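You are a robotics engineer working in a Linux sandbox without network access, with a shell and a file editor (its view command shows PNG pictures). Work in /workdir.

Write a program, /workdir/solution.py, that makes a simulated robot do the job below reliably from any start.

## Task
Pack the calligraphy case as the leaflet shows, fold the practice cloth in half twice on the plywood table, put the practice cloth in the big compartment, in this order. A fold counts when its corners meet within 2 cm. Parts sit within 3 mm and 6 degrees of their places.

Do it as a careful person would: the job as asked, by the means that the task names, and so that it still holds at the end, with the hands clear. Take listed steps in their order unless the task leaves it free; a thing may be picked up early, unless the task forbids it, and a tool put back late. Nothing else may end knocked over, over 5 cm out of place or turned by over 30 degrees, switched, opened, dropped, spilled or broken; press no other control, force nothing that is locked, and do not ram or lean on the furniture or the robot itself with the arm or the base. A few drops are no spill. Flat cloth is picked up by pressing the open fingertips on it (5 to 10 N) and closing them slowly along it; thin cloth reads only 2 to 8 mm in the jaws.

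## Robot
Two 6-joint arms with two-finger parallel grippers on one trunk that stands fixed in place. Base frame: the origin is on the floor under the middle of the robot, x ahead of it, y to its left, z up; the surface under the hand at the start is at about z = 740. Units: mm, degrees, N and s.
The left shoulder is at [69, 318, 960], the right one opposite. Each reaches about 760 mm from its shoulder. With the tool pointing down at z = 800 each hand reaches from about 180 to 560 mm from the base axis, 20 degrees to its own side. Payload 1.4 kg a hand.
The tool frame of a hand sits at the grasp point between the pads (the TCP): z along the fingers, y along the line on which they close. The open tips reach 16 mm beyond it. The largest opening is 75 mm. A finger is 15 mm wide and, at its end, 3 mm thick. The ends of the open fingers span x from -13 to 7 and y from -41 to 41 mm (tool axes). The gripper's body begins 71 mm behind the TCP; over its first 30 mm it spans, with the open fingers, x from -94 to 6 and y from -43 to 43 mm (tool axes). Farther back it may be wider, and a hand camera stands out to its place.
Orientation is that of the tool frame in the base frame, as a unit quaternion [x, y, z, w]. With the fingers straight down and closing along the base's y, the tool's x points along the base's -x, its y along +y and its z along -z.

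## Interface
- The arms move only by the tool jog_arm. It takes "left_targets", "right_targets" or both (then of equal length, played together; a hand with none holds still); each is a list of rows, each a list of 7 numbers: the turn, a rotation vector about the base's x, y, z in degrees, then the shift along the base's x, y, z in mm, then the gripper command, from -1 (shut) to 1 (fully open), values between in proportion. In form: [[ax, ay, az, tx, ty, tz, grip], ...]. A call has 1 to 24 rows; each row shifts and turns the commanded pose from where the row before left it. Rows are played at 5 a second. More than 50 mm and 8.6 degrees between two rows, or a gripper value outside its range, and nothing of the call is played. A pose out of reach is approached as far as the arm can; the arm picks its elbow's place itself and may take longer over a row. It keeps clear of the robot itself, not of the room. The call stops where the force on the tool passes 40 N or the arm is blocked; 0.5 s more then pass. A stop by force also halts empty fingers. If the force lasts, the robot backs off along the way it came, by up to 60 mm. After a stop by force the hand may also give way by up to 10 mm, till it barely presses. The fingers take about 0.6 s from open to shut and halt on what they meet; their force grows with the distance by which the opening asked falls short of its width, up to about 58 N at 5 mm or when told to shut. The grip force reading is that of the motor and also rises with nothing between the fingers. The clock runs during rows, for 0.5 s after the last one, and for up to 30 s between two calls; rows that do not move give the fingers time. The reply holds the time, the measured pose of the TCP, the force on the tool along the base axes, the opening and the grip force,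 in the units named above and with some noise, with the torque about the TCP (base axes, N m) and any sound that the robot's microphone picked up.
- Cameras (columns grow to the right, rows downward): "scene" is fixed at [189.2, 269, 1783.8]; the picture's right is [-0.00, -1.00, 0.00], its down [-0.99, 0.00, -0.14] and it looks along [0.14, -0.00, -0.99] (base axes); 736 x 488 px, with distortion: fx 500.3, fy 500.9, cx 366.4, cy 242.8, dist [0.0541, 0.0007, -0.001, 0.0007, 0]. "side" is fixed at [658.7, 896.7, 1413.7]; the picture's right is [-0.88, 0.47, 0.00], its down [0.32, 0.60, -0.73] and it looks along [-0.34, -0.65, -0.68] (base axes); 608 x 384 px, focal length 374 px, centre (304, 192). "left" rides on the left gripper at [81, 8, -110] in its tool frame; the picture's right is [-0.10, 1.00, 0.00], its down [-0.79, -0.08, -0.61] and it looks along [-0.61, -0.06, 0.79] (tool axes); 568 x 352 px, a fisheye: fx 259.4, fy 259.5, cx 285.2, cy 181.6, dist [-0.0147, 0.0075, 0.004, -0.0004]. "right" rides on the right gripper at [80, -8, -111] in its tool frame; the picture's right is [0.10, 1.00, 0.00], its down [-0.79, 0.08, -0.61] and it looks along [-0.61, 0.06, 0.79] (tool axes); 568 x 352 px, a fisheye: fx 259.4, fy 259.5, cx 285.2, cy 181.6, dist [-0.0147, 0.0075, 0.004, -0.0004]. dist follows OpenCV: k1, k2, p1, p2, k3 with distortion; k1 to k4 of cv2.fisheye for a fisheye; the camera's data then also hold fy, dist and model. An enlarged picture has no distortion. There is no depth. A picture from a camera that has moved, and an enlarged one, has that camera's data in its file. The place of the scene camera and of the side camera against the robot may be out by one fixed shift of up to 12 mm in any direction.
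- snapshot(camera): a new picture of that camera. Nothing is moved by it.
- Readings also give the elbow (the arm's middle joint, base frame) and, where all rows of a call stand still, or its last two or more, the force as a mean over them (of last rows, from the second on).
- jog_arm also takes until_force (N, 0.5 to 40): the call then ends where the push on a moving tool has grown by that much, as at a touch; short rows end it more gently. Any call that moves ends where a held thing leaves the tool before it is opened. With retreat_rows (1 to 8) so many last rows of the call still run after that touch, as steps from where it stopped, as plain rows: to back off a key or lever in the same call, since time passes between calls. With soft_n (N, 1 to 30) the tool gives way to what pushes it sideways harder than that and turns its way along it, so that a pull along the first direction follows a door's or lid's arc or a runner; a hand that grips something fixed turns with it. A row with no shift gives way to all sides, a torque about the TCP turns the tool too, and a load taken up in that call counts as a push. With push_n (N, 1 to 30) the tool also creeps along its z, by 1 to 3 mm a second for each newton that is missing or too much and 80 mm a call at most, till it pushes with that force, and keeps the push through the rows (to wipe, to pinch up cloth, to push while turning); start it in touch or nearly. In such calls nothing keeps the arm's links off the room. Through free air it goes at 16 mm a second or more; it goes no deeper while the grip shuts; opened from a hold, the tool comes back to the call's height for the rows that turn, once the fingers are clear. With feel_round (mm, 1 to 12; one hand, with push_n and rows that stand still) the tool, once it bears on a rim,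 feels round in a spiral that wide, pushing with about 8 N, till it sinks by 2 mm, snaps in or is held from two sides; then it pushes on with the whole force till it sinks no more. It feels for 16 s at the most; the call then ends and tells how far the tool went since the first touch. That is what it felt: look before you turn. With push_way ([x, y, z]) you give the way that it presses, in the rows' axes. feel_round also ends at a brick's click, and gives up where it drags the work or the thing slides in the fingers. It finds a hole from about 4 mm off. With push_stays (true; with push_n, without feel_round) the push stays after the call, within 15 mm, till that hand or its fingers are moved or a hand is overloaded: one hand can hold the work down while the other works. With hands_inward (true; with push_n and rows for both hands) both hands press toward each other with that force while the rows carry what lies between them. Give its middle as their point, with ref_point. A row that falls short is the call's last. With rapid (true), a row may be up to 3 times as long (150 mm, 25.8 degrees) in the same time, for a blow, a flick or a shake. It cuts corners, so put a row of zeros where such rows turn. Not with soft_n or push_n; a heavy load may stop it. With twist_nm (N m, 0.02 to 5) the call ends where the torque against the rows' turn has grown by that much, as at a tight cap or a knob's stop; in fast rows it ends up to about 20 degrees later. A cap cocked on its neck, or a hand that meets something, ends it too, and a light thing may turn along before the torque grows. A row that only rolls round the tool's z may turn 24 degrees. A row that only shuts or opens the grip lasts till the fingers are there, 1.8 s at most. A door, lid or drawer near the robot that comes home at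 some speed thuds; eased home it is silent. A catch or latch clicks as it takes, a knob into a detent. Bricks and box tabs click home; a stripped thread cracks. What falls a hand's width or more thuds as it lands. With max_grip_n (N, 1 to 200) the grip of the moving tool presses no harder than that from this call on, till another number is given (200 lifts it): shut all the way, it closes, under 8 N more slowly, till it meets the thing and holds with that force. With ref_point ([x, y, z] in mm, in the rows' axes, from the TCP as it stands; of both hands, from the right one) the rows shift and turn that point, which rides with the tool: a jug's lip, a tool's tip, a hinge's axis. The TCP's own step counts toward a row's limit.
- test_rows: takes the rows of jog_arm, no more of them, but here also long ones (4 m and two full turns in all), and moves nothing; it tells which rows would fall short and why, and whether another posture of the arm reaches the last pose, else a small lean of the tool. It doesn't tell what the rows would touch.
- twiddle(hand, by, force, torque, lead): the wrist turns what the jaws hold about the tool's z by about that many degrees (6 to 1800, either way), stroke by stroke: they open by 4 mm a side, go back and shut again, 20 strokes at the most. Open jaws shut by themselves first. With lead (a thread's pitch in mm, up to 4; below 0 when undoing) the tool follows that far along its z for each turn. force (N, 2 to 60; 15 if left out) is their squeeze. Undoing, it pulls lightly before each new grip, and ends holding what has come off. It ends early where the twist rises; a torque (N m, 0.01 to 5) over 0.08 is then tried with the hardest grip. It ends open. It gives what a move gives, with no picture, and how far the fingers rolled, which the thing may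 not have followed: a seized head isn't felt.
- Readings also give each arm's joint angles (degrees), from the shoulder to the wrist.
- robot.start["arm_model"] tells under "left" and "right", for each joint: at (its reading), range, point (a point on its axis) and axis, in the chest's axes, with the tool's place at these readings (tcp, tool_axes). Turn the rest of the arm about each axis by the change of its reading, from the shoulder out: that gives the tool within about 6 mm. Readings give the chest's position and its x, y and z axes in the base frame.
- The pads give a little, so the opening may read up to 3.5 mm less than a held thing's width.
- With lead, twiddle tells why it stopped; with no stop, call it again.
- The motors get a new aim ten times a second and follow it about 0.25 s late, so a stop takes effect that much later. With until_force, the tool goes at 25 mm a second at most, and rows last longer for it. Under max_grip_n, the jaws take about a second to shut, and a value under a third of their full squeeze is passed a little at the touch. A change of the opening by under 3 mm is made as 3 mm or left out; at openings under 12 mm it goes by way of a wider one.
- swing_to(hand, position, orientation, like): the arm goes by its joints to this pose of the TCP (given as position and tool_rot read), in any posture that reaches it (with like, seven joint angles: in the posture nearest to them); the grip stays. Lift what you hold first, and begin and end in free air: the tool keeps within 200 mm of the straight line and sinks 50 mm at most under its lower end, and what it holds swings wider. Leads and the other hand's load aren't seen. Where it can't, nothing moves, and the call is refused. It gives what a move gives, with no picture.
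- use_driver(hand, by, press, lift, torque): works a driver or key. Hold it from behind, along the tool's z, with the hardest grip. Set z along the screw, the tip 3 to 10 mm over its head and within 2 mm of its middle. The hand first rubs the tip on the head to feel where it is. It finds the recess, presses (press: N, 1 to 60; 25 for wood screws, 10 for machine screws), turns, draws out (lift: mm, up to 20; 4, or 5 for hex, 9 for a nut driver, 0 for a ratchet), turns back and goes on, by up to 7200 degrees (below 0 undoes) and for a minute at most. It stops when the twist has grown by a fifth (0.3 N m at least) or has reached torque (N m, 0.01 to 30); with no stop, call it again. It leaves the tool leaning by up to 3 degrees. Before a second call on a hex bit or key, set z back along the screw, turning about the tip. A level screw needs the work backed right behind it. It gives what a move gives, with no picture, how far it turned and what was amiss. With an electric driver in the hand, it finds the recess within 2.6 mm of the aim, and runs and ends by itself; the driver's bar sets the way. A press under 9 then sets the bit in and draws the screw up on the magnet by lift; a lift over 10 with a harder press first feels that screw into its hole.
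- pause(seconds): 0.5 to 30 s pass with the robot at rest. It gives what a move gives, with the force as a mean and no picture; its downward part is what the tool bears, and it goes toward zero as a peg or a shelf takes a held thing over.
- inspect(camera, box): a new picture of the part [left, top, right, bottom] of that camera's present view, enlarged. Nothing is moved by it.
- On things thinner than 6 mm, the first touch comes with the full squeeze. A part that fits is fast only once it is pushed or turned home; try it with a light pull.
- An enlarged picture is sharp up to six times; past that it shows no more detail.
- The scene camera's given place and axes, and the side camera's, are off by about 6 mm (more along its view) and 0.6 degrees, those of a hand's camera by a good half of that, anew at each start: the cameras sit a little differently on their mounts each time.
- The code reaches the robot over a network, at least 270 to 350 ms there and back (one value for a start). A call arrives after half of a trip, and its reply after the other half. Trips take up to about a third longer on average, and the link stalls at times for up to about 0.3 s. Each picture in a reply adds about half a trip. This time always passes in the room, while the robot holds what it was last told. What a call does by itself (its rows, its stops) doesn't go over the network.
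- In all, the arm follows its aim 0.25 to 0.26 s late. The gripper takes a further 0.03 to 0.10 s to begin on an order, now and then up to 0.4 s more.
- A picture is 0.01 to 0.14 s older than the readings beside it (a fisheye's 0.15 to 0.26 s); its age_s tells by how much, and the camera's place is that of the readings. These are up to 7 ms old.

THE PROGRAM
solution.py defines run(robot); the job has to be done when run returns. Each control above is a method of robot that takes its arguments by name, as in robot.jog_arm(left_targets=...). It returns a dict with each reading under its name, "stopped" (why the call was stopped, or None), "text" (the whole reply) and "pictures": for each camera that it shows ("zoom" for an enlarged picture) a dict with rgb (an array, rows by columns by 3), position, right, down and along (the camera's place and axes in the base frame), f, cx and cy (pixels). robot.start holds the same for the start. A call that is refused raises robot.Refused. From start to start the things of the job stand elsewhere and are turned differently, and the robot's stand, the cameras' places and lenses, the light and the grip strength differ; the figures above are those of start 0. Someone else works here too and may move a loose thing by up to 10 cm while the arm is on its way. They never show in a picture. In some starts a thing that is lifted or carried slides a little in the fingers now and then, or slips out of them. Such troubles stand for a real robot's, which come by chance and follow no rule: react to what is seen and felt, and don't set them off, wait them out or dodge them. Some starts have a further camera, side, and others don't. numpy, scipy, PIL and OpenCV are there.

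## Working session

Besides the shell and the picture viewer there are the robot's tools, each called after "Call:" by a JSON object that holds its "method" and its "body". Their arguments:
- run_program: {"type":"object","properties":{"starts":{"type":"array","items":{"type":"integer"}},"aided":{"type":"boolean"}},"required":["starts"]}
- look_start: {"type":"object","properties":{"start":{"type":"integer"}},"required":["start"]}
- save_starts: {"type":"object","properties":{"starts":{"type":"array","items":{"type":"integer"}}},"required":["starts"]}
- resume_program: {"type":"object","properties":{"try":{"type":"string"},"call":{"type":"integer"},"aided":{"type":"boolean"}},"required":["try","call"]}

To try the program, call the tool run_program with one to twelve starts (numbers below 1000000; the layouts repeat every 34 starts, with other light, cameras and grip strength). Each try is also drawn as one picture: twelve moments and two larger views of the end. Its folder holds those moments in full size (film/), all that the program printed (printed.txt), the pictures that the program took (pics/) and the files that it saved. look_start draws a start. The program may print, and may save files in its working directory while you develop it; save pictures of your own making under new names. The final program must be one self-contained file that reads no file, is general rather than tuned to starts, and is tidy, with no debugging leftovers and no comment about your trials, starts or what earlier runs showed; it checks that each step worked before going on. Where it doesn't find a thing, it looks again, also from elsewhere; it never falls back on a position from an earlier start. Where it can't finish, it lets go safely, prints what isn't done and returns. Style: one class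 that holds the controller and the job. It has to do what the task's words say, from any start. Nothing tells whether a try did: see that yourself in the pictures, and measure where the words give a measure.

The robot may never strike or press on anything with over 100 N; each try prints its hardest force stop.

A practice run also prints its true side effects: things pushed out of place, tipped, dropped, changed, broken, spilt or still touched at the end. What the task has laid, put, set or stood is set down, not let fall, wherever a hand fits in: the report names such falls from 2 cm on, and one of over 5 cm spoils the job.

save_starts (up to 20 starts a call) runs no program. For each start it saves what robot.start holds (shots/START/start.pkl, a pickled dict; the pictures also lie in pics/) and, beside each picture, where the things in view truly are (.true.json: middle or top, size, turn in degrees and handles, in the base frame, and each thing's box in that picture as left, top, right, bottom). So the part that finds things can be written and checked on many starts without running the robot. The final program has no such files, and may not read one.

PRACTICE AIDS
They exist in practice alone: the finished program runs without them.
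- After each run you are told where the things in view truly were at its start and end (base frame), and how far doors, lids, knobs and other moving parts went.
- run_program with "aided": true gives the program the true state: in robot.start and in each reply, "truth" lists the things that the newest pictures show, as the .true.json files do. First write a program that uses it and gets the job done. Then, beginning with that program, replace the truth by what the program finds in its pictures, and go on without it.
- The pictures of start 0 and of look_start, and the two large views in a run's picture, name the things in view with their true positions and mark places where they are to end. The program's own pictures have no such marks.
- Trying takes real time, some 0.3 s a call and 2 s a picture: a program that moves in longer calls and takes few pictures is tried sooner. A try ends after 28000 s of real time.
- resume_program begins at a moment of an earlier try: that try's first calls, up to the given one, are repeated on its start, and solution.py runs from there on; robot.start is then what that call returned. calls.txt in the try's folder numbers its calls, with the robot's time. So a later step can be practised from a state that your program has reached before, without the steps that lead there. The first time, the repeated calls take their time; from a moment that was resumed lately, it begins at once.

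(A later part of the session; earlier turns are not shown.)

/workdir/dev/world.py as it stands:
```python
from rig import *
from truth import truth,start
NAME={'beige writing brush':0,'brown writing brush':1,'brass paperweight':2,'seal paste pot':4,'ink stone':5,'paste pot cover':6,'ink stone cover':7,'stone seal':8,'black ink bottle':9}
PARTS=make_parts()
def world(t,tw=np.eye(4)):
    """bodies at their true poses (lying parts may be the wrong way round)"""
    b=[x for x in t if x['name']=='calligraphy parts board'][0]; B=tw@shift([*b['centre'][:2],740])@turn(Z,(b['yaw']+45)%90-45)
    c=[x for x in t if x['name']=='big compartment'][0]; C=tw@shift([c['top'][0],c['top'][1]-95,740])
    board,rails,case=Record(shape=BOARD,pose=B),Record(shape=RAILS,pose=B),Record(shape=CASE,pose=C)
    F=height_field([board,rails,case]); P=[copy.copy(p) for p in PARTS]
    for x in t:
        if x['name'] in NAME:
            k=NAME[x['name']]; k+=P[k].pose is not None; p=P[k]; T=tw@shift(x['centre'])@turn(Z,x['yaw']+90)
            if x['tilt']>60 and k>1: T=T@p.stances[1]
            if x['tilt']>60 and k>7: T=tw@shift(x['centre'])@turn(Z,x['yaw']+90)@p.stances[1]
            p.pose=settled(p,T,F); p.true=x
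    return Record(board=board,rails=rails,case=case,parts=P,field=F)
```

```bash
cd /workdir; cat dev/lab5.py; cat solution.py; cat dev/lab3.py; cat dev/sol_pack.py
```

```text
from lab3 import *
def xy(v): return np.round(np.array(v)[...,:2]).astype(int).tolist()
def flatz(P,z=741): return np.array(P)*(1,1,0)+(0,0,z)
def doubling(A,E,L,hold,base=0):
    """closed-finger frames: A pinch edge, E open edge at the end"""
    hang=L-hold; top=[lift(hang+14)@A@shift((hold+20,0,0)),E@shift((-8,0,hang+14))]
    spin=heading((inverse(A)@E)[:3,X]); steps=np.linspace(0,1,2+int(max(abs(spin)/15,norm(origin(top[1]-top[0]))/70)))[:,None]
    car=shift(origin(top[0])+steps*origin(top[1]-top[0])-origin(A))@A@turn(Z,spin*steps[:,0]); lay=L/2+22
    return [A@shift((hold,0,25)),A@shift((hold+20,0,hang/2)),*car,E@shift((lay/2,0,hang+6-lay/2)),E@shift((lay,0,hang+4-lay)),E@shift((lay*.6+hold*.4,0,(hang-lay)*.8+10)),E@shift((hold+14,0,32)),E@shift((hold,0,14+base)),E@shift((hold,0,5+base))]
class Lab5(Lab3):
    def rub3(s,hands,gap,force,slide):
        for _ in range(4):
            steps=2+int(max(abs(s.arms[h].gap-gap) for h in hands)/6); closed=np.r_[np.zeros(4),np.linspace(0,1,steps),1]; rows=np.arange(len(closed)); cmds={}; grips={}
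            for h in hands:
                arm=s.arms[h]; lead=backward(h,arm.command)-arm.q; pressing=-np.degrees(force*levers(h,arm.q,16*UP)/1000/STIFFNESS)
                leads=lead+np.outer(np.minimum((rows+1)/3,1),pressing-lead); way=backward(h,shift(np.outer(closed*(arm.gap-gap),slide))@forward(h,arm.q))
                fr=np.clip((way-arm.q)/.5,-1,1)*LEADS[1]*.8
                cmds[h]=lift(0.3*(rows%2))@forward(h,way+leads+fr); grips[h]=np.clip((arm.gap+(gap-arm.gap)*closed)/37.5-1,-1,1)
            if s.send(cmds,grips): return
    def tips(s): return np.array([apply(s.tool(h),16*UP) for h in ('right','left')])
    def grab(s,tag,A,span,gap,flap,force,frames,slide=1):
        plan=s.duet(np.array([A@shift((flap+gap/2,0,0)),*frames]),span)
        if not np.isfinite(plan.cost): log('NO PLAN',tag); raise RuntimeError('no plan '+tag)
        P={h:np.array(p) for h,p in plan.paths.items()}; poses={h:P[h][0] for h in P}
        log('PLAN',tag,round(plan.cost),{h:[(int(heading(-T[:3,0])),int(angle_between(T[:3,2],-UP))) for T in P[h][::3]] for h in SIDE})
        for h,T in s.apart(poses,80).items(): s.travel(h,T,gap); s.look(h)
        s.move({h:[s.raised(h,T,35),lift(18)@T,lift(8)@T] for h,T in poses.items()},10,learn=True); s.move(poses,4)
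        s.rub3(poses,0,force,A[:3,0]/2*slide); C=s.c(tag+' shut'); t=s.tips()
        s.move({h:[lift(2)@s.tool(h),P[h][1]] for h in P},8); U=s.c(tag+' up')
        log('GRAB',tag,gap,flap,force,'gaps',[s.arms[h].gap for h in('right','left')],'tips shut',xy(apply(inverse(A),t)),'corners up',apply(inverse(A),U).round().astype(int).tolist())
        for h in P: s.shot(tag+'up_'+h,cam=h)
        return P
    def drop(s,tag,E,gap,force,slide=1):
        C=s.c(tag+' down'); t=s.tips()
        for h in SIDE: s.shot(tag+'down_'+h,cam=h)
        s.rub3(SIDE,gap,force,E[:3,0]/2*slide); O=s.c(tag+' open'); t1=s.tips()
        for h in SIDE: s.shot(tag+'open_'+h,cam=h)
        poses={h:s.tool(h) for h in SIDE}; clear=s.apart(poses,80)
        s.move({h:[lift(6)@T,s.raised(h,T,40),clear[h]] for h,T in poses.items()},12); F=s.c(tag+' free'); I=inverse(E)
        log('DROP',tag,gap,force,'tips',xy(apply(I,t)),xy(apply(I,t1)),'corners down',xy(apply(I,C)),'open',xy(apply(I,O)),'free',xy(apply(I,F)),'z',F[:,2].round().tolist())
    def double(s,tag,A,E,L,span,gap,flap,force,rel,bottom,base=0):
        P=s.grab(tag,A,span,gap,flap,force,doubling(A,E,L,gap+flap,base))
        s.move({h:P[h][2:-6] for h in P},16); s.robot.pause(seconds=1); s.c(tag+' hang'); s.shot(tag+'hang',s.tips().mean(0)-150*UP,700,'side')
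        s.move({h:P[h][-6:-4] for h in P},12); C=s.c(tag+' laid')
        for h in P: s.shot(tag+'laid_'+h,cam=h)
        s.shot(tag+'laid',origin(E),600); B=bottom(C); E2=crease_between(*flatz(B)); D=E2@inverse(E)
        log('LAID',tag,'corners',apply(inverse(E),C).round().astype(int).tolist(),'turn',round(heading(D[:3,0]),1))
        s.move({h:D@P[h][-4:-2] for h in P},10); s.c(tag+' near')
        for h in P: s.shot(tag+'near_'+h,cam=h)
        s.move({h:D@P[h][-2:] for h in P},6); s.drop(tag,E2,*rel); return E2
    def rub3(s,hands,gap,force,slide):
        def pressed(h,n):
            arm=s.arms[h]; lev=levers(h,arm.q,16*UP); lead=backward(h,arm.command)-arm.q
            want=-np.degrees(force*lev/1000/STIFFNESS)+np.where(lev>0,LEADS[0],LEADS[1])*np.minimum(np.abs(lev)/60,1)
            return lift(0.3*(np.arange(n)%2))@forward(h,arm.q+lead+np.outer(np.minimum((np.arange(n)+1)/3,1),want-lead))
        z0=s.tips()[:,2]; s.send({h:pressed(h,4) for h in hands}); z1=s.tips()[:,2]
        for _ in range(4):
            steps=2+int(max(abs(s.arms[h].gap-gap) for h in hands)/6); closed=np.r_[np.zeros(2),np.linspace(0,1,steps),1]
            if s.send({h:pressed(h,len(closed)) for h in hands},{h:np.clip((s.arms[h].gap+(gap-s.arms[h].gap)*closed)/37.5-1,-1,1) for h in hands}): break
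        log('PRESS z',z0.round(1),z1.round(1),s.tips()[:,2].round(1),'roll',[round(90-angle_between(s.tool(h)[:3,1],UP),1) for h in('right','left')])
def opening(j,gap,rows=3):
    for _ in range(3):
        if j.send({h:np.repeat(j.arms[h].command[None],rows+1,0) for h in SIDE},{h:np.r_[np.linspace(j.arms[h].grip,gap/37.5-1,rows+1)[1:],gap/37.5-1] for h in SIDE}): break
import sys; sys.path.insert(0,'/workdir/dev')
from lab5 import *
class L6(Lab5):
    def grab2(s,tag,A,span,gap,flap,force,frames,roll,rise):
        F=A@shift((flap+gap/2,0,0)); plan=s.duet(np.array([F,*frames]),span)
        if not np.isfinite(plan.cost): raise RuntimeError('no plan '+tag)
        P={h:np.array(p) for h,p in plan.paths.items()}; poses={h:lift(gap/2*np.sin(np.radians(roll)))@F@turn(Y,-roll)@inverse(F)@P[h][0] for h in P}
        for h,T in s.apart(poses,80).items(): s.travel(h,T,gap); s.look(h)
        s.move({h:[s.raised(h,T,35),lift(18)@T,lift(8)@T] for h,T in poses.items()},10,learn=True); s.move(poses,4)
        s.rub3(poses,7 if rise else 0,force,0); C=s.c(tag+' shut')
        if rise:
            for h in P: s.shot(tag+'nearly_'+h,cam=h)
            s.move({h:lift(rise)@s.tool(h) for h in P},4); opening(s,0,2)
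        s.move({h:[lift(2)@s.tool(h),P[h][1]] for h in P},8); U=s.c(tag+' up')
        log('GRAB',tag,(gap,flap,roll,rise),[s.arms[h].gap for h in('right','left')],'shut x',apply(inverse(A),C)[:,0].round().astype(int).tolist())
        return P
def run(robot):
    j=L6(Recorder(robot)); STATE.job=j
    try: work(j)
    except Exception as e: log(traceback.format_exc()); print('FAILED',repr(e)[:100])
def work(j):
    j.setup(); v=start_number()//34%4; j.c('flat'); C=j.corners(); E=shift((245,C[:2,1].mean(),741)); held=[1,0]
    PIN=[(48,8,2.5,0),(48,6,0,10),(48,8,5,0),(48,4,0,14),(36,8,3,0),(48,8,0,0)]
    for k in range(6):
        gap,flap,roll,rise=PIN[(k+[0,1,3,4][v])%6]; tag=f'k{k}'
        for attempt in range(3):
            C=j.corners(); A=crease_between(*flatz(C[held])); span=min(244,norm(C[held[0]]-C[held[1]])-30); hang=315; x=125
            fr=[A@shift((35,0,25+rise)),A@shift((60,0,160)),E@shift((20,0,345)),E@shift((0,0,335)),E@shift((100,0,hang-94)),E@shift((240,0,hang-236)),E@shift((x+50,0,58)),E@shift((x-3,0,20+rise)),E@shift((x+3+rise*.7,0,7+rise*.3))]
            P=j.grab2(tag,A,span,gap,flap,7,fr,roll,rise)
            if min(a.gap for a in j.arms.values())>.4: break
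            j.move({h:lift(5)@P[h][0] for h in P},8); j.let_go(SIDE,40); j.c('again'); gap,flap,roll,rise=52,8,0,0
        other=[2,3] if held==[1,0] else [1,0]
        j.move({h:P[h][2:4] for h in P},20); j.robot.pause(seconds=1); G=j.c('hang'); t=j.tips(); lengths=(t[:,2]-G[other,2]).round().tolist(); flaps=(t[:,2]-G[held,2]).round().tolist()
        j.move({h:P[h][4:7] for h in P},14); L=j.c(tag+' laid')
        j.move({h:P[h][7:] for h in P},8); D=j.c(tag+' down'); t=j.tips(); I=inverse(E)
        for h in P: j.shot(tag+'down_'+h,cam=h)
        opening(j,30); O=j.c(tag+' open')
        poses={h:j.tool(h) for h in SIDE}; clear=j.apart(poses,80); j.move({h:[j.raised(h,T,40),clear[h]] for h,T in poses.items()},12); F=j.c(tag+' free')
        f=lambda Q:xy(apply(I,Q[held])-apply(I,t))
        log('CYCLE',k,'length',lengths,'flap',flaps,'held',f(D),'free',f(F),'laid',xy(apply(I,L[other])),'end',xy(apply(I,F[other])))
        for h in SIDE: j.park(h,50)
        j.shot(tag+'top',apply(E,(130,0,0)),400); held=other
from lab import *
class Lab3(Lab):
    pinch=Job.pinch; postures=Job.postures
    def c(s,tag):
        s.robot.snapshot(camera='scene'); c=s.true('practice cloth')
        if c: C=s.corners(); log('CLOTH',tag,C.round().astype(int).tolist(),c.get('lies_open'),c['top_z'],'gaps',[a.gap for a in s.arms.values()],'tips',[apply(s.tool(h),16*UP).round().tolist() for h in SIDE]); return C
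    def rub(s,hands,gap,force):
        t=STATE.t; Job.rub(s,hands,gap,force); s.c('shut'); log('rub dt',round(STATE.t-t,1))
        for h in hands: s.shot(s.stage+'shut_'+h,cam=h)
    def carry2(s,plan,tag):
        n=len(plan.paths['left']); P=plan.paths; log('PLAN',tag,round(plan.cost),{h:[(int(heading(-T[:3,0])),int(angle_between(T[:3,2],-UP))) for T in P[h][::3]] for h in SIDE})
        s.c('up')
        s.move({h:P[h][2:3] for h in SIDE},14); s.c('half')
        for h in SIDE: s.shot(tag+'half_'+h,cam=h)
        s.move({h:P[h][3:n-4] for h in SIDE},14); s.robot.pause(seconds=1); s.c('hang'); s.shot(tag+'hang',origin(s.tool('left')+s.tool('right'))/2-70*UP,600,'side')
        s.move({h:P[h][n-4:] for h in SIDE},10); s.c('down')
        s.let_go(SIDE); s.c('free')
    def see(s,tag,near,yaw=0):
        c=s.find_cloth(near,yaw); log('SEEN',tag,'frame',origin(c.frame).round(),round(heading(c.frame[:3,0]),1),'size',c.size.round(),'area',round(c.area/343/274,3),c.corners[...,:2].round().reshape(4,2).tolist())
        s.shot(tag,origin(c.frame),480); C=s.corners()
        if tag=='f1': log('RESULT f1',[apply(inverse(c.frame),C[b])[:2].round()-apply(inverse(c.frame),C[a])[:2].round() for a,b in((0,3),(1,2))])
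        elif tag!='flat': log('RESULT',tag,'spread',round(norm(C[:,None]-C).max()),(C-C.mean(0))[:,:2].round().tolist())
        return c
    def setup(s):
        Lab.setup(s)
        from world import world
        for p,q in zip(s.parts,world(s.robot.start['truth'],s.tw).parts): p.pose=q.pose
import sys; sys.path.insert(0,'/workdir/dev')
from trace_ import *
def work(job):
    job.prepare()
    for k,part in enumerate(job.parts):
        checkpoint(job,f'p{k}')
        job.pack(part)
    checkpoint(job,'packed')
def run(robot): guarded(robot,work)
```

```bash
cd /workdir; cat src/50_find.py src/60_parts.py
```

```text
    def prepare(self):
        for hand in SIDE:
            self.swing(hand, forward(hand, PARKED * [SIDE[hand], 1, 1, 1, 1, 1]))
        self.survey()
        for hand in ('right', 'left'):
            self.calibrate(hand)
            self.park(hand, 20)

    # ------------------------------------------------------------------------------- finding parts

    def look(self, hand):
        """A picture from a hand, set right by the case and the board, and whether those were seen."""
        arm, view = self.arms[hand], self.hand_view(hand)
        if arm.held:
            arm.held.pose = self.tool(hand) @ arm.hold
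        view.placed = self.localise(hand, view, self.landmarks(), self.bodies())
        if arm.held:
            arm.held.pose = self.tool(hand) @ arm.hold
        return view

    def search(self, part, view, enlarge):
        """Seek a part all over the table in a picture; its pose is None if it is not there."""
        others = self.bodies(part)
        field, blanked = height_field(others), [*others, self.leaflet]
        ranked = sorted((guesses(part, view, spot, part.radius, 3, field, blanked)[0]
                         for spot in colour_spots(part, view, self.table, blanked)),
                        key=lambda guess: -guess.score)
        best, tried = Record(merit=0.65, pose=None), []
        for guess in ranked:
            spot = origin(guess.pose)
            if guess.score > 0.15 and best.merit < 1 and all(norm(spot - old) > 15 for old in tried):
                tried.append(spot)
                close = self.scene_view(spot, 240 + 1.5 * part.radius) if enlarge else view
                best = max(best, recognise(part, close, spot, 12, field, others), key=lambda f: f.merit)
        part.pose = best.pose

    def survey(self):
        """Find the furniture and the loose parts from above."""
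        for hand in SIDE:
            if self.table is not None:
                self.park(hand)
        before = self.case.pose
        whole = self.find_furniture()
        loose = [part for part in self.parts
                 if not part.packed and all(part is not arm.held for arm in self.arms.values())]
        for part in self.parts:
            if part.packed:
                part.pose = self.case.pose @ inverse(before) @ part.pose
        for part in loose:
            part.pose = None
        for part in loose:
            self.search(part, whole, True)

    def seek(self, part):
        """Look for a lost part from above, then through the hands' cameras."""
        self.survey()
        spots = [('left', self.board, (0, 0, 0)), ('right', self.case, (0, -60, 0)),
                 ('left', self.board, (0, -260, 0)), ('right', self.case, (0, 180, 0)),
                 ('left', self.board, (-120, 100, 0)), ('left', self.board, (160, 60, 0))]
        for hand, body, spot in spots:
            if part.pose is None:
                self.take_turn(hand)
                self.travel(hand, self.gaze(hand, apply(body.pose, spot), 170, tilt=-5), 75)
                self.search(part, self.look(hand), False)
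        if part.pose is None:
            raise RuntimeError(f'the {part.name} was not found')

    def inspect_part(self, hand, part):
        """Measure a resting part from close by. False, and no pose, if it is not about there."""
        view, others = self.look(hand), self.bodies(part)
        fit = recognise(part, view, origin(part.pose), 15, height_field(others), others, part.pose)
        if fit.merit < 0.6:
            part.pose = None
        return view

    # -------------------------------------------------------------------------------- planning moves

    def seats(self, part):
        """Every pose in which the part would be packed."""
        base = self.case.pose if part.base is None else squared(part.base.pose, UP)
        packed = [other for other in self.parts if other.packed and other.name == part.name]
        spins = turn(Z, np.arange(0, 360, 360 / (part.symmetry or 12)))
        return np.array([base @ seat @ spin for seat in part.seats for spin in spins
                         if all(norm(origin(base @ seat) - origin(o.pose)) > 20
                                for o in packed if o is not part)])

    def misfit(self, part, pose):
        """The seat nearest to a pose, how far the pose is beside it at most, and how far above."""
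        seats = self.seats(part)
        if not part.symmetry:
            seats = seats[:1] @ turn(Z, heading((inverse(seats[0]) @ pose)[:3, 0]))
        points = part.shape.points[part.shape.points[:, 2] < 12 - part.height / 2 + 0.1]
        off = apply(pose, points) - apply(seats, points)
        k = norm(off).max(1).argmin()
        return Record(seat=seats[k], beside=norm(off[k, :, :2]).max(), above=off[k, :, 2].max())

    def stops(self, part, field):
        """Free, level places where the part can be set down on its way, and what each costs."""
        floors = [(self.case.pose @ shift(COMPARTMENT + (x, y, 0)), 0)
                  for x in (-65, 0, 65) for y in (-35, 0, 40)]
        if len(part.stances) > 1:
            floors += [(self.board.pose @ shift((x, y, BOARD_TOP)), 5)
                       for x, y in ((-110, -60), (-20, -60), (70, -60), (110, 40))]
        poses, costs = [], []
        for floor, cost in floors:
            for number, stance in enumerate(part.stances):
                depth = apply(stance, part.shape.points)[:, 2].min()
                for yaw in range(0, 360, 30):
                    poses.append(floor @ turn(Z, yaw) @ lift(-depth) @ stance)
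                    costs.append(cost + 5 * number)
        poses = np.array(poses)
        free = headroom(widened(field, 8), apply(poses, part.skin[::3])).min(1) > -1
        return poses[free], np.array(costs, float)[free]

    def strain(self, hand, T, spans, field):
        """What it costs to open or close the fingers at tool poses; infinite where it cannot be."""
        tilt = angle_between(T[..., :3, 2], -UP)
        spans = np.broadcast_to(np.ceil(spans), tilt.shape)
        margin, room = np.full(tilt.shape, -1.0), np.full(tilt.shape, -1.0)
        near = (tilt < 66) & (spans < 67)
        margin[near] = np.minimum(self.reach_margin(hand, T[near]),
                                  self.reach_margin(hand, lift(14) @ T[near]))
        for span in np.unique(spans[margin > 2]):
            points, keep_off = hand_points(span, 10)
            chosen = np.argwhere((margin > 2) & (spans == span))
            for chunk in np.array_split(chosen, 1 + len(chosen) // 2000):
                index = tuple(chunk.T)
                room[index] = (headroom(field, apply(T[index], points)) - keep_off).min(1)
        cost = 0.1 + (tilt / 12) ** 2 + np.maximum(0, 10 - margin) + 2 * np.maximum(0, 2 - room)
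        return np.where(room > 0, cost, np.inf)

    def ways_askew(self, part, hand, onward, field):
        """A few ways to take a part that no square grasp suits, with their costs."""
        ways = []
        for grasp, cost in zip(part.grasps, onward):
            T = part.pose @ grasp.pose
            if np.isfinite(cost) and T[2, 2] < -0.5 and abs(T[2, 1]) < 0.5:
                poses, costs = askew(part, grasp)
                costs = costs + cost + self.strain(hand, poses, grasp.width, field)
                ways += [(c, pose, grasp) for c, pose in zip(costs, poses) if np.isfinite(c)]
        found = []
        for cost, pose, grasp in sorted(ways, key=lambda way: way[0]):
            entry = straddled(part, grasp, pose)
            if entry and np.isfinite(self.strain(hand, part.pose @ entry.pose[None], entry.span, field)):
                found.append(Record(cost=cost, hand=hand, grasp=grasp, entry=entry))
            if len(found) == 30:
                break
        return found

    def plan(self, part):
        """The first grasp on the cheapest way to the part's seat, by way of stops where needed."""
        field = self.obstacles(part)
        stops, tolls = self.stops(part, field)
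        seats = lift(part.drop) @ self.seats(part)
        poses = np.concatenate([stops, seats, part.pose[None]])
        holds, spans, prices = (np.array([getattr(grasp, key) for grasp in part.grasps])
                                for key in ('pose', 'span', 'cost'))
        strains = {hand: self.strain(hand, poses[:, None] @ holds, spans, field) + prices
                   for hand in SIDE}
        strains['left'][len(stops):-1] = np.inf
        strains['right'][len(stops):-1] *= np.where(prices < 10, 4, np.inf)
        to_go = np.r_[np.full(len(stops), np.inf), np.zeros(len(seats))]
        for _ in range(4):
            onward = {hand: (strain[:-1] + to_go[:, None]).min(0) for hand, strain in strains.items()}
            totals = np.array([strains[hand] + onward[hand] for hand in SIDE])
            to_go[:len(stops)] = totals[:, :len(stops)].min((0, 2)) + tolls + 25
        ways = [Record(cost=cost, hand=hand, grasp=grasp, entry=grasp)
                for hand, costs in zip(SIDE, totals[:, -1])
                for grasp, cost in zip(part.grasps, costs) if np.isfinite(cost)]
        if len(ways) < 3:
            for hand in SIDE:
                ways += self.ways_askew(part, hand, onward[hand] + prices + 10, field)
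        for way in sorted(ways, key=lambda way: way.cost + 12 * part.missed.count((way.hand, id(way.grasp)))):
            if self.allowed(way.hand, part.pose @ way.entry.pose):
                return Record(**vars(way), source=part.pose, to_go=to_go, stops=len(stops),
                              places=inverse(self.case.pose) @ poses[:-1])
        raise RuntimeError(f'no hand can take the {part.name} where it lies')

    def destination(self, part, plan):
        """The best place for the part as the hand now holds it, and whether that is its seat."""
        places, field = self.case.pose @ plan.places, self.obstacles(part)
        for hold, slack in ((inverse(self.arms[plan.hand].hold), 1.5), (plan.grasp.pose, 0)):
            costs = self.strain(plan.hand, lift(slack) @ places @ hold, plan.grasp.width, field)
            costs[plan.stops:] *= np.inf if plan.hand == 'left' or plan.grasp.cost >= 10 else 4
            costs += np.minimum(plan.to_go, 1000)
            for k in np.argsort(costs)[:np.isfinite(costs).sum()]:
                if self.allowed(plan.hand, places[k] @ hold):
                    return places[k], k >= plan.stops
        return plan.source, False

    def opening(self, T, width, field):
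        """The widest gap, of a few, with which the fingers fit round the part at this tool pose."""
        for extra in (24, 18, 14):
            points, keep_off = hand_points(width, extra + 2)
            if width + extra <= 75 and (headroom(field, apply(lift(1.5) @ T, points)) > keep_off).all():
                return width + extra
        return min(width + 10, 75)

    # -------------------------------------------------------------------------------- handling parts

    def take_turn(self, hand):
        self.park('left' if hand == 'right' else 'right', 20)

    def run_up(self, hand, T, above):
        """A pose about at one above another, from which every joint has some way to go."""
        errors = self.arms[hand].errors
        links, start = true_links(hand, np.array([T, above]), errors)
        way = np.nan_to_num(start - links)
        way = np.where(way < 0, -1, 1) * np.maximum(np.abs(way), (0.6, 0.6, 0.6, 0.8, 0.8, 1.0))
        return true_pose(hand, links + way, errors)

    def measure_hold(self, hand, view, resting=False):
        """Fit the pose of the held part in the hand. False if it is not seen there.

        A brush's pitch hardly shows, and does not count: it pivots level as it is laid down.
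        """
        arm = self.arms[hand]
        part, tool = arm.held, self.tool(hand)
        others, expected, fits = self.bodies(part), tool @ arm.hold, []
        pitches, loose = ((0,), 0.02) if part.drop else ((0, 12, -12), 1)
        for spread, slips in ((0.5, [(0, 0)]), (4, grid(pitches, (0, 1)))):
            for pitch, slide in np.reshape(slips, (2, -1)).T:
                part.pose = tool @ turn(Y, pitch) @ arm.hold
                doubt = doubt_about(part.pose, tool, [0.7, 3 * spread * loose, 0.7, spread, 0.4, spread])
                if resting:
                    floor = doubt_about(part.pose, shift(origin(part.pose)), [99, 99, 99, 99, 99, 0.4])
                    spreads = [1, (2 + spread) * loose, 1.5, 1 + spread, 0.6, 1 + spread]
                    doubt = doubt_about(part.pose, tool, spreads)
                    doubt = np.linalg.inv(np.linalg.inv(doubt) + np.linalg.inv(floor))
                if slide:
                    steps = project(view, origin(part.pose) + np.array([tool[:3, 0], 0 * UP]))
                    way = steps[0] - steps[1]
                    slid = best_slide(view, [part], 24, others, 4) @ way / (way @ way)
                    part.pose = shift(slid * tool[:3, 0]) @ part.pose
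                reaches = [9, 6, 4, 3, 2] if spread > 1 else [5, 3, 2]
                fit = align([view], [part], [unknown(part, doubt, expected)], reaches, others, 3)
                fits.append(Record(edges=fit.share[0] - 0.06 * len(fits[:1]), pose=part.pose))
            if fits[0].edges > 0.8:
                break
        best = max(fits, key=lambda fit: fit.edges)
        part.pose = best.pose if best.edges > 0.4 else expected
        arm.hold = inverse(tool) @ part.pose
        return best.edges > 0.4

    def holds(self, hand, width):
        return width - 5 < self.arms[hand].gap < width + 4

    def pick(self, part, plan):
        """Take up a part. False if it was not as planned, and the hand is empty."""
        hand, grasp, entry = plan.hand, plan.grasp, plan.entry
        arm, field = self.arms[hand], self.obstacles(part)
        self.take_turn(hand)
        if not self.travel(hand, self.raised(hand, part.pose @ entry.pose, HOVER), max(entry.span + 14, 45)):
            part.missed.append((hand, id(grasp)))
            return False
        self.inspect_part(hand, part)
        if part.pose is None:
            return False
        part.pose = nearest_twin(part, part.pose, plan.source)
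        T, change = part.pose @ entry.pose, untwist(inverse(plan.source) @ part.pose)
        if (norm(change[:3]) > 12 or norm(change[3:]) > 10
                or np.isinf(self.strain(hand, lift(0.7) @ T[None], entry.span, field))):
            return False
        gap, outward = self.opening(T, entry.span, field), unit(UP - T[2, 1] * T[:3, 1])
        above = shift(headroom_needed(part, T) * outward) @ T
        if self.reach_margin(hand, above) < 1:
            above = lift(14) @ T
        for _ in range(3):
            self.move({hand: [self.run_up(hand, above, lift(10) @ above), above]}, 6,
                      {hand: gap / 37.5 - 1}, learn=True)
            if norm(origin(self.tool(hand) - above)[:2]) < (gap - entry.span) / 6:
                break
        self.move({hand: T}, 6)
        if self.tool(hand)[2, 3] > T[2, 3] + 1.2:
            self.move({hand: T}, 6)
        if norm(origin(self.tool(hand) - T)) < 5:
            self.set_gap(hand, grasp.width - 1, 3 if entry is grasp else 8)
            self.set_gap(hand, 0, 2)
        rolled = part.shape.polished and (arm.gap > 16.6) != (grasp.width > 17)
        if rolled or not self.holds(hand, grasp.width):
            if self.holds(hand, grasp.width):
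                part.pose = part.pose @ turn(X, 90)
            else:
                part.missed.append((hand, id(grasp)))
            self.release(hand, gap)
            self.inspect_part(hand, part)
            return False
        hold = inverse(self.tool(hand)) @ part.pose
        hold = squared(hold, np.array([0.0, 1, 0]), hold[:3, :3] @ grasp.pose[:3, 1])
        arm.held, arm.hold = part, shift((0, -apply(hold, origin(grasp.pose))[1], 0)) @ hold
        self.measure_hold(hand, self.look(hand), resting=entry is grasp)
        return True

    def release(self, hand, gap):
        """Open the fingers to a gap and lift the hand clear."""
        arm = self.arms[hand]
        if arm.held:
            arm.held.pose = self.tool(hand) @ arm.hold
        arm.grip, arm.held = max(arm.grip, (arm.gap - 4) / 37.5 - 1), None
        self.set_gap(hand, gap, 4)
        here = self.tool(hand)
        self.move({hand: [self.raised(hand, here, height) for height in (12, HOVER + 10)]}, 10)

    def set_down(self, hand, T):
        """Lower the held part onto a floor, with the tool at this pose."""
        for _ in range(2):
            if not self.move({hand: [self.run_up(hand, lift(7) @ T, lift(17) @ T), lift(7) @ T]}, 7, learn=True):
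                return
            if norm(origin(self.tool(hand) - T) - 7 * UP) < 3:
                break
        for depth in (1.5, 3, 5):
            if not self.move({hand: lift(-depth) @ T}, 3) or self.tool(hand)[2, 3] < T[2, 3] + 1:
                return

    def aim(self, hand, part, seat):
        """The turns of shoulder and wrist that put the held part on its pocket's rim, centred.

        Also gives how many mm a degree of each joint moves the part.
        """
        arm = self.arms[hand]
        links = self.links(hand) + np.vstack([np.zeros(6), 0.1 * np.eye(6)])
        poses = inverse(seat) @ true_pose(hand, links, arm.errors) @ arm.hold
        foot = part.height / 2 * UP
        miss = np.c_[apply(poses, -foot) + foot - part.depth * UP,
                     part.radius * poses[:, 1, 0] if part.symmetry else links[:, 5] - links[0, 5]]
        slope, turns, used = (miss[1:] - miss[0]) / 0.1, np.zeros(6), [1, 3, 4, 5]
        turns[used] = np.linalg.solve(slope[used].T, -miss[0])
        return turns, norm(slope)

    def insert(self, hand, part):
        """Line the held part up over its seat and lower it in. False if it did not go in.

        The joints stick and slip, so the fewer move, the better the aim: the wrist alone lines
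        the part up, and the shoulder alone takes it past the rim.
        """
        arm, shoulder_only = self.arms[hand], np.eye(6)[1]
        for _ in range(5):
            seat = self.misfit(part, part.pose).seat
            T = lift(part.depth) @ seat @ inverse(arm.hold)
            if self.reach_margin(hand, T) < 1:
                return False
            links = true_links(hand, T, arm.errors)
            per_mm = shoulder_only * np.degrees(1 / levers(hand, links, origin(arm.hold))[1])
            T = true_pose(hand, links + 6.5 * per_mm, arm.errors)
            path = [self.run_up(hand, T, lift(10) @ T), T]
            for nudge in range(9):
                if not self.move({hand: path}, 5, learn=True):
                    return False
                view = self.look(hand)
                if not view.placed or not self.measure_hold(hand, view):
                    return False
                turns, reach = self.aim(hand, part, seat)
                wrong = np.abs(turns) * reach > (0.8 if part.drop else 0.4) + 0.04 * nudge
                lost = abs(turns[1] / per_mm[1] + 6.5) > 6
                wrong[1] = False
                if lost or not wrong.any():
                    break
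                end = self.links(hand) + turns * wrong
                start = end - np.sign(turns) * wrong * np.maximum(np.abs(turns), 0.6)
                path = true_pose(hand, np.array([start, end]), arm.errors)
            if lost or np.abs(turns * reach)[3:].max() > 1.6:
                continue
            past_rim = true_pose(hand, self.links(hand) + turns * shoulder_only - 2.5 * per_mm, arm.errors)
            if not self.move({hand: [past_rim, lift(part.drop - 2) @ seat @ inverse(arm.hold)]}, 3):
                return False
            self.measure_hold(hand, self.look(hand))
            fit = self.misfit(part, part.pose)
            if fit.above < part.drop + 2.5 and fit.beside < 2.4:
                return True
        return False

    def carry(self, part, plan):
        """Bring the held part to its seat or to a stop on the way, and let go of it there."""
        hand, arm, width = plan.hand, self.arms[plan.hand], plan.grasp.width
        self.move({hand: [self.raised(hand, self.tool(hand), height) for height in (8, HOVER)]}, 8)
        for _ in range(4):
            if not self.holds(hand, width):
                break
            place, final = self.destination(part, plan)
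            hover = self.raised(hand, place @ inverse(arm.hold), HOVER - 10 + final * part.depth)
            if not self.travel(hand, hover):
                continue
            view = self.look(hand)
            if not view.placed:
                self.survey()
                continue
            self.measure_hold(hand, view)
            if self.reach_margin(hand, place @ inverse(arm.hold)) < 1:
                continue
            if not final:
                self.set_down(hand, place @ inverse(arm.hold))
            elif not self.insert(hand, part):
                plan.to_go[plan.stops:] += 40
                self.move({hand: self.raised(hand, self.tool(hand), 20)}, 8)
                continue
            if self.holds(hand, width):
                self.release(hand, self.opening(self.tool(hand), width, self.obstacles(part)))
                part.pose = self.misfit(part, part.pose).seat if final else part.pose
                self.inspect_part(hand, part)
                return
        if self.holds(hand, width):
            raise RuntimeError(f'the {part.name} could not be set down')
        self.release(hand, 75)
        part.pose = None

    def pack(self, part):
        for _ in range(12):
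            if part.pose is None:
                self.seek(part)
            fit = self.misfit(part, part.pose)
            part.packed = fit.beside < 2.8 and fit.above < 2.5
            if part.packed:
                return
            plan = self.plan(part)
            if self.pick(part, plan):
                self.carry(part, plan)
        raise RuntimeError(f'the {part.name} would not go into its place')
```

```bash
cd /workdir; cat dev/t51.py dev/t43.py; ls runs/024_start123 | head -20; grep -n "def work" -A32 runs/024_start123/solution.py 2>/dev/null; cat dev/lab.py; cat dev/trace_.py
```

```text
from t43 import *
def over(A,E,L,hold):
    """A: pinch frame, E: frame of the open edge at the end; cloth on +x"""
    hang=L-hold; top=[lift(hang+12)@A@shift((60,0,0)),E@shift((-10,0,hang+12))]
    spin=heading((inverse(A)@E)[:3,X]); steps=np.linspace(0,1,2+int(abs(spin)/20))[:,None]
    car=shift(origin(top[0])+steps*origin(top[1]-top[0])-origin(A))@A@turn(Z,spin*steps[:,0])
    lay=L/2+15
    return np.array([A,lift(25)@A,lift(hang/2)@A@shift((30,0,0)),*car,E@shift((lay/2,0,hang-lay/2)),E@shift((lay,0,hang-lay)),E@shift((hold+25,0,55)),E@shift((hold,0,6))])
seen=set()
for k in range(34):
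    j=job_for(k); cx,cy=origin(j.case.pose)[:2].round()
    if (cx,cy) in seen: continue
    seen.add((cx,cy)); A=crease_between(j.C[1],j.C[0])@shift((24,0,0)); out=[]
    x0=max(cx-175,215)
    for th in (-60,-45,-30,30,45,60):
        s,c=abs(np.sin(np.radians(th))),np.cos(np.radians(th))
        H=shift((x0+(274*s+171*c)/2,cy+188+22+(274*c+171*s)/2,741))@turn(Z,th)
        p=j.duet(over(A,H@shift((-85,0,0)),343,44),250)
        F=H@turn(Z,90 if th<0 else -90)@shift((-137+28,0,0)); q=j.duet([F],135)
        out.append(f'{p.cost:.0f}/{q.cost:.0f}')
    print(k,(int(cx),int(cy)),*out,flush=True)
from world import *
import pickle
def job_for(k):
    t=truth(k); W=world(t)
    class R: start=start(k)
    j=Job(R); j.case,j.board,j.rails=W.case,W.board,W.rails; j.leaflet.pose=None
    L=[x for x in t if 'leaflet' in x['name']]
    j.obstacles=lambda but=None: widened(height_field([*j.bodies(but),j.trunk]),2)
    for p in j.parts:
        p.pose=j.seats(p)[0]; p.packed=True
    j.C=np.array([x for x in t if x['name']=='practice cloth'][0]['own_corners'])*[1,1,0]+[0,0,741]
    return j
def ang(p,frames):
    return {h[0]:[int(angle_between(T[:3,2],-UP)) for T in p.paths[h]] for h in SIDE} if np.isfinite(p.cost) else ''
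if __name__=='__main__':
  seen=set()
  for k in range(34):
    j=job_for(k); cx,cy=origin(j.case.pose)[:2].round()
    if (cx,cy) in seen: continue
    seen.add((cx,cy)); C0=shift(j.C.mean(0))@turn(Z,-1.4); out=[]
    x0=max(cx-175,215)
    for th,side in((-90,1),(-90,-1),(-75,1),(-75,-1)):
        # side=+1: flaps toward frame +x = -y (toward the case)
        ext=(274*abs(np.cos(np.radians(th)))+171*abs(np.sin(np.radians(th))))/2; ex=(274*abs(np.sin(np.radians(th)))+171*abs(np.cos(np.radians(th))))/2
        H=shift((x0+ex,cy+188+24+ext,741))@turn(Z,th); E=H@shift((-side*85,0,0))
        p=j.duet(draping(C0,E,171,side),274-28)
        F=H@turn(Z,90); q=j.duet([F],171-32)
        out.append(f'{p.cost:.0f}/{q.cost:.0f}')
    print(k,(int(cx),int(cy)),*out,flush=True)
calls.pkl
calls.txt
ck_174_quarter.pkl
ck_80_half.pkl
film
film.png
log.txt
pics
printed.txt
solution.py
x00_flat.png
x01_f1up_left.png
x02_f1up_right.png
x03_f1hang.png
x04_f1laid_left.png
x05_f1laid_right.png
x06_f1laid.png
x07_f1near_left.png
x08_f1near_right.png
x09_f1down_left.png
7:def work(j):
8-    j.setup(); v=start_number()//34%4; cx,cy=origin(j.case.pose)[:2]
9-    c=j.see('flat',origin(j.case.pose)+(16,359,0)); K=c.corners
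10-    A=crease_between(K[0,0],K[0,1]); span=norm(K[0,1]-K[0,0])-24; th=-60; s_,c_=abs(np.sin(np.radians(th))),np.cos(np.radians(th))
11-    H=shift((max(cx-165,225)+(274*s_+171*c_)/2,cy+188+15+(274*c_+171*s_)/2,741))@turn(Z,th); E=H@shift((-85,0,0))
12-    gap,flap,force,rf=[(40,8,10,3),(30,6,10,3),(40,5,10,0),(46,10,8,5)][v]
13-    E=j.double('f1',A,E,343,span,gap,flap,force,(gap,rf),lambda C:C[[2,3]])
14-    c=j.see('f1',origin(H),th); checkpoint(j,'half')
15-    for k in range(2):
16-        C=j.corners(); A=crease_between(*flatz(C[[1,0]],742)); E=crease_between(*flatz(C[[2,3]],742)); g=[[36,30],[30,24],[40,34],[34,44]][v][k]; hold=g+flap
17-        P=j.grab(f'n{k}',A,span,g,flap,7,[A@shift((hold,0,25)),A@shift((hold+25,0,60)),E@shift((hold+14,0,32)),E@shift((hold,0,14)),E@shift((hold,0,4))])
18-        j.move({h:P[h][2:] for h in P},8); j.drop(f'n{k}',E,g,rf)
19-    c=j.see('f1',origin(H),th); C=j.corners()
20-    pair=flatz(C[[1,2]].mean(0),743); u=unit(c.corners[1,0]-c.corners[0,0]); A=crease_between(pair+150*u,pair)
21-    E=shift((max(cx-165,225),cy+188+150,741)); g2,f2=[(52,8),(60,8),(46,6),(66,6)][v]
22-    E=j.double('f2',A,E,274,126,g2,f2,12,(g2,rf),lambda C:[C[[0,3]].mean(0)-150*E[:3,1],C[[0,3]].mean(0)],4)
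23-    c=j.see('f2',origin(E)+(68,0,0),0); checkpoint(j,'quarter'); C=j.corners()
24-    st=flatz(C.mean(0),746); A=crease_between(st+150*unit(c.corners[0,0]-c.corners[0,1]),st); g3=[72,64,74,74][v]; hold=g3+4
25-    E=j.case.pose@shift((-70,95+10,5)); fr=[A@shift((hold,0,25)),A@shift((hold,0,125)),E@shift((hold+90,0,125)),E@shift((hold+60,0,70)),E@shift((hold+20,0,30)),E@shift((hold,0,14))]
26-    P=j.grab('c',A,122,g3,4,[14,14,20,10][v],fr)
27-    j.move({h:P[h][2:4] for h in P},14); j.c('c hang'); j.shot('chang',j.tips().mean(0)-70*UP,500,'side')
28-    j.move({h:P[h][4:] for h in P},10); j.drop('c',E,60,rf); j.see('end',origin(E)+(68,0,0),0)
from trace_ import *
import re
def start_number(): return int(re.search(r'start(\d+)',os.getcwd()).group(1))
BALLS=np.array([(0,0,0,22),(-22,0,-38,36),(-44,0,-92,62),(81,0,-110,24),(40,0,-105,14)],float)
def balls(hand,T):
    F=chain(hand,backward(hand,T)); e,b,w=(origin(F[k]) for k in(2,3,4))
    P=np.concatenate([np.stack([e+t*(b-e) for t in(0,.25,.5,.75,1)]+[w],-2),apply(T,BALLS[:,:3])],-2)
    return P,np.r_[55,45,45,45,55,55,BALLS[:,3]]
def tip(point,yaw,tilt):
    T=hand_pose(np.zeros(3),yaw,tilt); return shift(point)@lift(5.6*np.abs(T[...,2,0]))@T@lift(-16)
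TILTS=np.arange(-40,41,5)
class Lab(Job):
    shots=0
    def setup(s):
        for hand in SIDE: s.swing(hand, forward(hand, PARKED * [SIDE[hand], 1, 1, 1, 1, 1]))
        s.find_furniture()
        c=s.true('calligraphy case',s.robot.start['truth']); 
        s.tw=s.case.pose@inverse(shift([*c['centre'][:2],740])) if c else s.case.pose@inverse(shift([*(np.array(s.true('big compartment')['top'][:2])-(0,95)),740]))
        for h in ('right','left'): s.calibrate(h); s.park(h,20)
    def true(s,name,t=None):
        x=[x for x in (t or STATE.truth) if x['name']==name]; return x[0] if x else None
    def corners(s): return apply(s.tw,s.true('practice cloth')['own_corners'])
    def shot(s,tag,centre=None,width=600,cam='scene'):
        if cam=='scene': p=s.scene_view(centre,width).picture
        elif cam=='side':
            if 'side' not in s.robot.start['pictures']: return
            L=s.robot.start['pictures']['side']; X_=apply(inverse(camera_pose(L)),centre); size=np.array(L['rgb'].shape[1::-1]); box=size*min(1,width*L['f']/X_[2]/size[0]); c=np.clip(pixels(L,X_)-box/2,0,size-box)
            p=s.robot.inspect(camera='side',box=np.r_[c,c+box].astype(int).tolist())['pictures']['zoom']
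        else: p=s.robot.snapshot(camera=cam)['pictures'][cam]
        cv2.imwrite(f'x{s.shots:02d}_{tag}.png',p['rgb'][:,:,::-1]); s.shots+=1
        c=s.true('practice cloth')
        if c and cam in('scene','left'): log('CLOTH',tag,s.corners().round().astype(int).tolist(),c.get('lies_open'),c['top_z'])
    def note(s,r): s.last=r; return Job.note(s,r)
    def options(s,hand,C,y,field,level):
        spin,tilt=grid((90,-90),TILTS); T=C@tip((0,y,0),spin,tilt); extra=0
        if not level:
            bearing=turn(Z,heading(apply(C,(0,y,0))-shoulder(hand))); lean=np.array([0,8,16,24,-10,-20]); P=shift(apply(C,(0,y,0)))@bearing
            T=(P@turn(Y,-lean)@inverse(P))[:,None]@T; extra=(lean[:,None]/8)**2
        else: T=T[None]
        pts,keep=hand_points(40); pts=pts[pts[:,2]<-50]
        m=np.minimum(s.reach_margin(hand,T),s.reach_margin(hand,lift(15)@T)); room=headroom(field,apply(T,pts)).min(-1)
        cost=np.where((m>3)&(room>10),(tilt/12)**2+np.maximum(0,10-m)+extra,np.inf); k=cost.argmin(0); n=np.arange(len(spin))
        return T[k,n],cost[k,n]
    def pair(s,C,half,field,level=False):
        """cost[spinL,spinR], poses"""
        (TL,cl),(TR,cr)=s.options('left',C,half,field,level),s.options('right',C,-half,field,level)
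        PL,r=balls('left',TL); PR,_=balls('right',TR)
        d=(norm(PL[:,None,:,None]-PR[None,:,None,:])-r[:,None]-r).min((2,3)); n=len(TILTS)
        c=np.nan_to_num(cl[:,None]+cr+np.where(d>15,np.maximum(0,40-d)/3,np.inf),nan=np.inf,posinf=np.inf)
        out={}
        for a in(0,1):
            for b in(0,1):
                cc=c[a*n:a*n+n,b*n:b*n+n]; i,j=np.unravel_index(cc.argmin(),cc.shape); out[a,b]=cc[i,j],{'left':TL[a*n+i],'right':TR[b*n+j]},(TILTS[i],TILTS[j])
        return out
    def field(s): return np.maximum(height_field([s.case,s.board,s.rails,s.leaflet]),widened(height_field([s.trunk]),14))
    def choreo(s,frames,half):
        F=s.field(); P=[s.pair(C,half,F,k==0) for k,C in enumerate(frames)]
        key=min(P[0],key=lambda k:sum(p[k][0] for p in P))
        return sum(p[key][0] for p in P),[p[key][1] for p in P],(key,[tuple(map(int,p[key][2])) for p in P])
    def press(s,hands,force):
        cmds={}
        for h in hands:
            arm=s.arms[h]; q=backward(h,arm.command); d=-np.degrees(force*levers(h,arm.q,16*UP)/1000/np.array([50,50,50,6.5,6.5,6.5]))
            cmds[h]=forward(h,q+np.array([.25,.5,.75,1,1,1,1])[:,None]*d)
        r=s.send(cmds)
        for h in hands: log('press',h,r,'F',s.last.get(h+'_mean force'),'tip',apply(s.tool(h),16*UP).round(1),'lead',(backward(h,s.arms[h].command)-s.arms[h].q).round(1))
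    def fingers(s,hands,gap,rows):
        r=s.send({h:np.repeat(s.arms[h].command[None],rows,0) for h in hands},{h:np.linspace(s.arms[h].grip,gap/37.5-1,rows+1)[1:] for h in hands})
        log('fingers',gap,r,[s.arms[h].gap for h in hands],[apply(s.tool(h),16*UP).round(1) for h in hands]); return r
    def pinch(s,poses,gap,force,rows=7):
        g={h:gap/37.5-1 for h in poses}
        for h,T in poses.items():
            s.travel(h,s.raised(h,T,60),gap); s.look(h)
        s.move({h:[lift(18)@T,lift(8)@T] for h,T in poses.items()},10,g,learn=True)
        s.move({h:T for h,T in poses.items()},4)
        s.press(poses,force)
        for h in poses: s.shot('press_'+h,cam=h)
        s.fingers(poses,0,rows)
        for h in poses: s.shot('shut_'+h,cam=h)
        s.move({h:[lift(2)@s.tool(h),s.raised(h,s.tool(h),25)] for h in poses},8)
        log('HELD',{h:s.arms[h].gap for h in poses})
        for h in poses: s.shot('up_'+h,cam=h)
def hang_path(C0,C1,side,L):
    a,b=heading(C0[:3,0]),heading(C1[:3,0]); S=C1@shift((side*(L+15),0,0)); H=L+12
    fr=[C0,lift(H/2)@C0,lift(H)@C0]
    for t in np.linspace(0,1,2+int(abs(a-b)/30))[1:]: fr.append(shift(origin(C0)*(1-t)+origin(S)*t+H*UP)@turn(Z,a+(b-a)*t))
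    n=len(fr)
    fr+=[C1@shift((side*(L/2+12),0,L/2+6)),C1@shift((side*14,0,10)),C1@shift((0,0,5))]
    return fr,n

class Lab2(Lab):
    def rub(s,hands,gap,force,slides=None,step=6):
        """press and bring the fingers to a gap, the tool sliding by slides[h] per mm of closing"""
        stops=0
        for _ in range(5):
            n=max(2,int(np.ceil(max(abs(s.arms[h].gap-gap) for h in hands)/step))); cmds={}; grips={}
            for h in hands:
                arm=s.arms[h]; d=-np.degrees(force*levers(h,arm.q,16*UP)/1000/STIFFNESS); t=np.r_[0,0,0,0,0,np.arange(1,n+1)/n,1]
                v=np.zeros(3) if slides is None else slides[h]
                way=backward(h,shift(np.outer(t*(arm.gap-gap),v)+np.outer(np.arange(len(t))%2,0.3*UP))@forward(h,arm.q))
                now=backward(h,arm.command)-arm.q; ramp=np.minimum(1,np.arange(1,len(t)+1)/3)[:,None]
                cmds[h]=forward(h,way+now+(d-now)*ramp); grips[h]=(arm.gap+(gap-arm.gap)*t)/37.5-1
            t0=STATE.t; r=s.send(cmds,grips)
            log('rub',gap,r,[s.arms[h].gap for h in hands],'dt',round(STATE.t-t0,1),[apply(s.tool(h),16*UP).round(1) for h in hands],[s.last.get(h+'_contact_force') for h in hands])
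            if r: break
        return r
    def land(s,poses,gap):
        g={h:gap/37.5-1 for h in poses}
        s.move({h:[lift(18)@T,lift(8)@T] for h,T in poses.items()},10,g,learn=True)
        s.move({h:T for h,T in poses.items()},4)
"""dev only: logging of the part handling"""
from rig import *
import rig
def tru(name):
    t=STATE.truth if isinstance(STATE.truth,list) else STATE.truth.get('things',[]) if STATE.truth else []
    key={'beige brush':'beige writing brush','brown brush':'brown writing brush','paperweight':'brass paperweight','paste pot':'seal paste pot','ink stone':'ink stone','pot cover':'paste pot cover','stone cover':'ink stone cover','seal':'stone seal','ink bottle':'black ink bottle'}.get(name)
    return [(x['centre'],x['yaw'],x['tilt']) for x in t if x['name']==key]
def pose(T): return 'None' if T is None else f'{origin(T).round(1)} yaw {heading(T[:3,0]):.1f} lean {angle_between(T[:3,2],UP):.1f}'
def save(view,bodies,tag,others=(),scale=2):
    os.makedirs('ov',exist_ok=True); cv2.imwrite(f'ov/{STATE.n:04d}_{tag}.jpg',draw(view,[b for b in bodies if b.pose is not None],scale,others),[cv2.IMWRITE_JPEG_QUALITY,88])
def rec(r,part,view,spot,reach,field,others,expected=None):
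    log('recognise',part.name,f'merit {r.merit:.2f}',[(round(float(f.edges),2),round(float(f.colour),2)) for f in r.fits[:5]],pose(r.pose),'moved',None if expected is None else (origin(r.pose)-origin(expected)).round(1),'true',tru(part.name))
    if expected is not None: save(view,[part],'rec',others)
after(M,'recognise',rec)
def planned(r,s,part): 
    T=part.pose@r.entry.pose; log('PLAN',part.name,r.hand,'grasp',origin(r.grasp.pose).round(1),'cost',r.grasp.cost,'' if r.entry is r.grasp else 'ASKEW %s'%untwist(inverse(r.grasp.pose)@r.entry.pose).round(),'tool',origin(T).round(),'tilt',round(angle_between(T[:3,2],-UP)),'q',true_links(r.hand,T,s.arms[r.hand].errors).round())
after(Job,'plan',planned)
after(Job,'destination',lambda r,s,part,plan:log('dest',pose(inverse(s.case.pose)@r[0]),r[1]))
after(Job,'pick',lambda r,s,part,plan:log('PICK',part.name,r,'gap',s.arms[plan.hand].gap))
def pre_hold(s,hand,view,resting=False): return s.arms[hand].hold,time.process_time()
def held(r,p,s,hand,view,resting=False):
    arm=s.arms[hand]; part=arm.held; d=untwist(arm.hold@inverse(p[0])); d[3:]=origin(arm.hold)-origin(p[0])
    txt=''
    if hand=='right' and not resting:
        f=s.misfit(part,part.pose); txt=f'beside {f.beside:.2f} above {f.above:.1f} off {untwist(inverse(f.seat)@part.pose)}'
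    log('hold',hand,r,LAST.fit.count,LAST.fit.share,'change',d,txt,'cpu',round(time.process_time()-p[1],2),'true',tru(part.name),'est',pose(part.pose)); save(view,[part,s.case,s.board],'hold',s.bodies(part))
after(Job,'measure_hold',held,pre_hold)
after(Job,'insert',lambda r,s,hand,part:log('INSERT',part.name,r))
def packed(r,s,part):
    f=s.misfit(part,part.pose); log('PACKED',part.name,f'beside {f.beside:.2f} above {f.above:.2f}')
after(Job,'pack',packed)
after(Job,'set_gap',lambda r,s,hand,gap,*a,**k:log('gap',hand,gap,'->',s.arms[hand].gap))
after(Job,'survey',lambda r,s:log('SURVEY',[(p.name,None if p.pose is None else origin(p.pose).round().tolist()) for p in s.parts if not p.packed]))
def guarded(robot,fn):
    robot=Recorder(robot); job=STATE.job=Job(robot)
    try: fn(job)
    except Exception as e:
        log(traceback.format_exc()); print('FAILED',repr(e)[:200],'at call',STATE.n)
after(Job,'aim',lambda r,s,hand,part,seat:log('aim mm',(r[0]*r[1])[[1,3,4,5]]))
def checkpoint(job,tag):
    d={k:v for k,v in vars(job).items() if k!='robot'}; pickle.dump((d,job.robot.start),open(f'ck_{STATE.n}_{tag}.pkl','wb'))
def restore(job,f):
    d,start=pickle.load(open(f,'rb')); new=make_parts()
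    for p,o in zip(new,d['parts']): p.pose,p.packed=o.pose,o.packed
    for k,shape in (('case',CASE),('board',BOARD),('rails',RAILS),('leaflet',LEAFLET),('trunk',TRUNK)): d[k].shape=shape
    d['parts']=new; vars(job).update(d); job.robot.start=start
```

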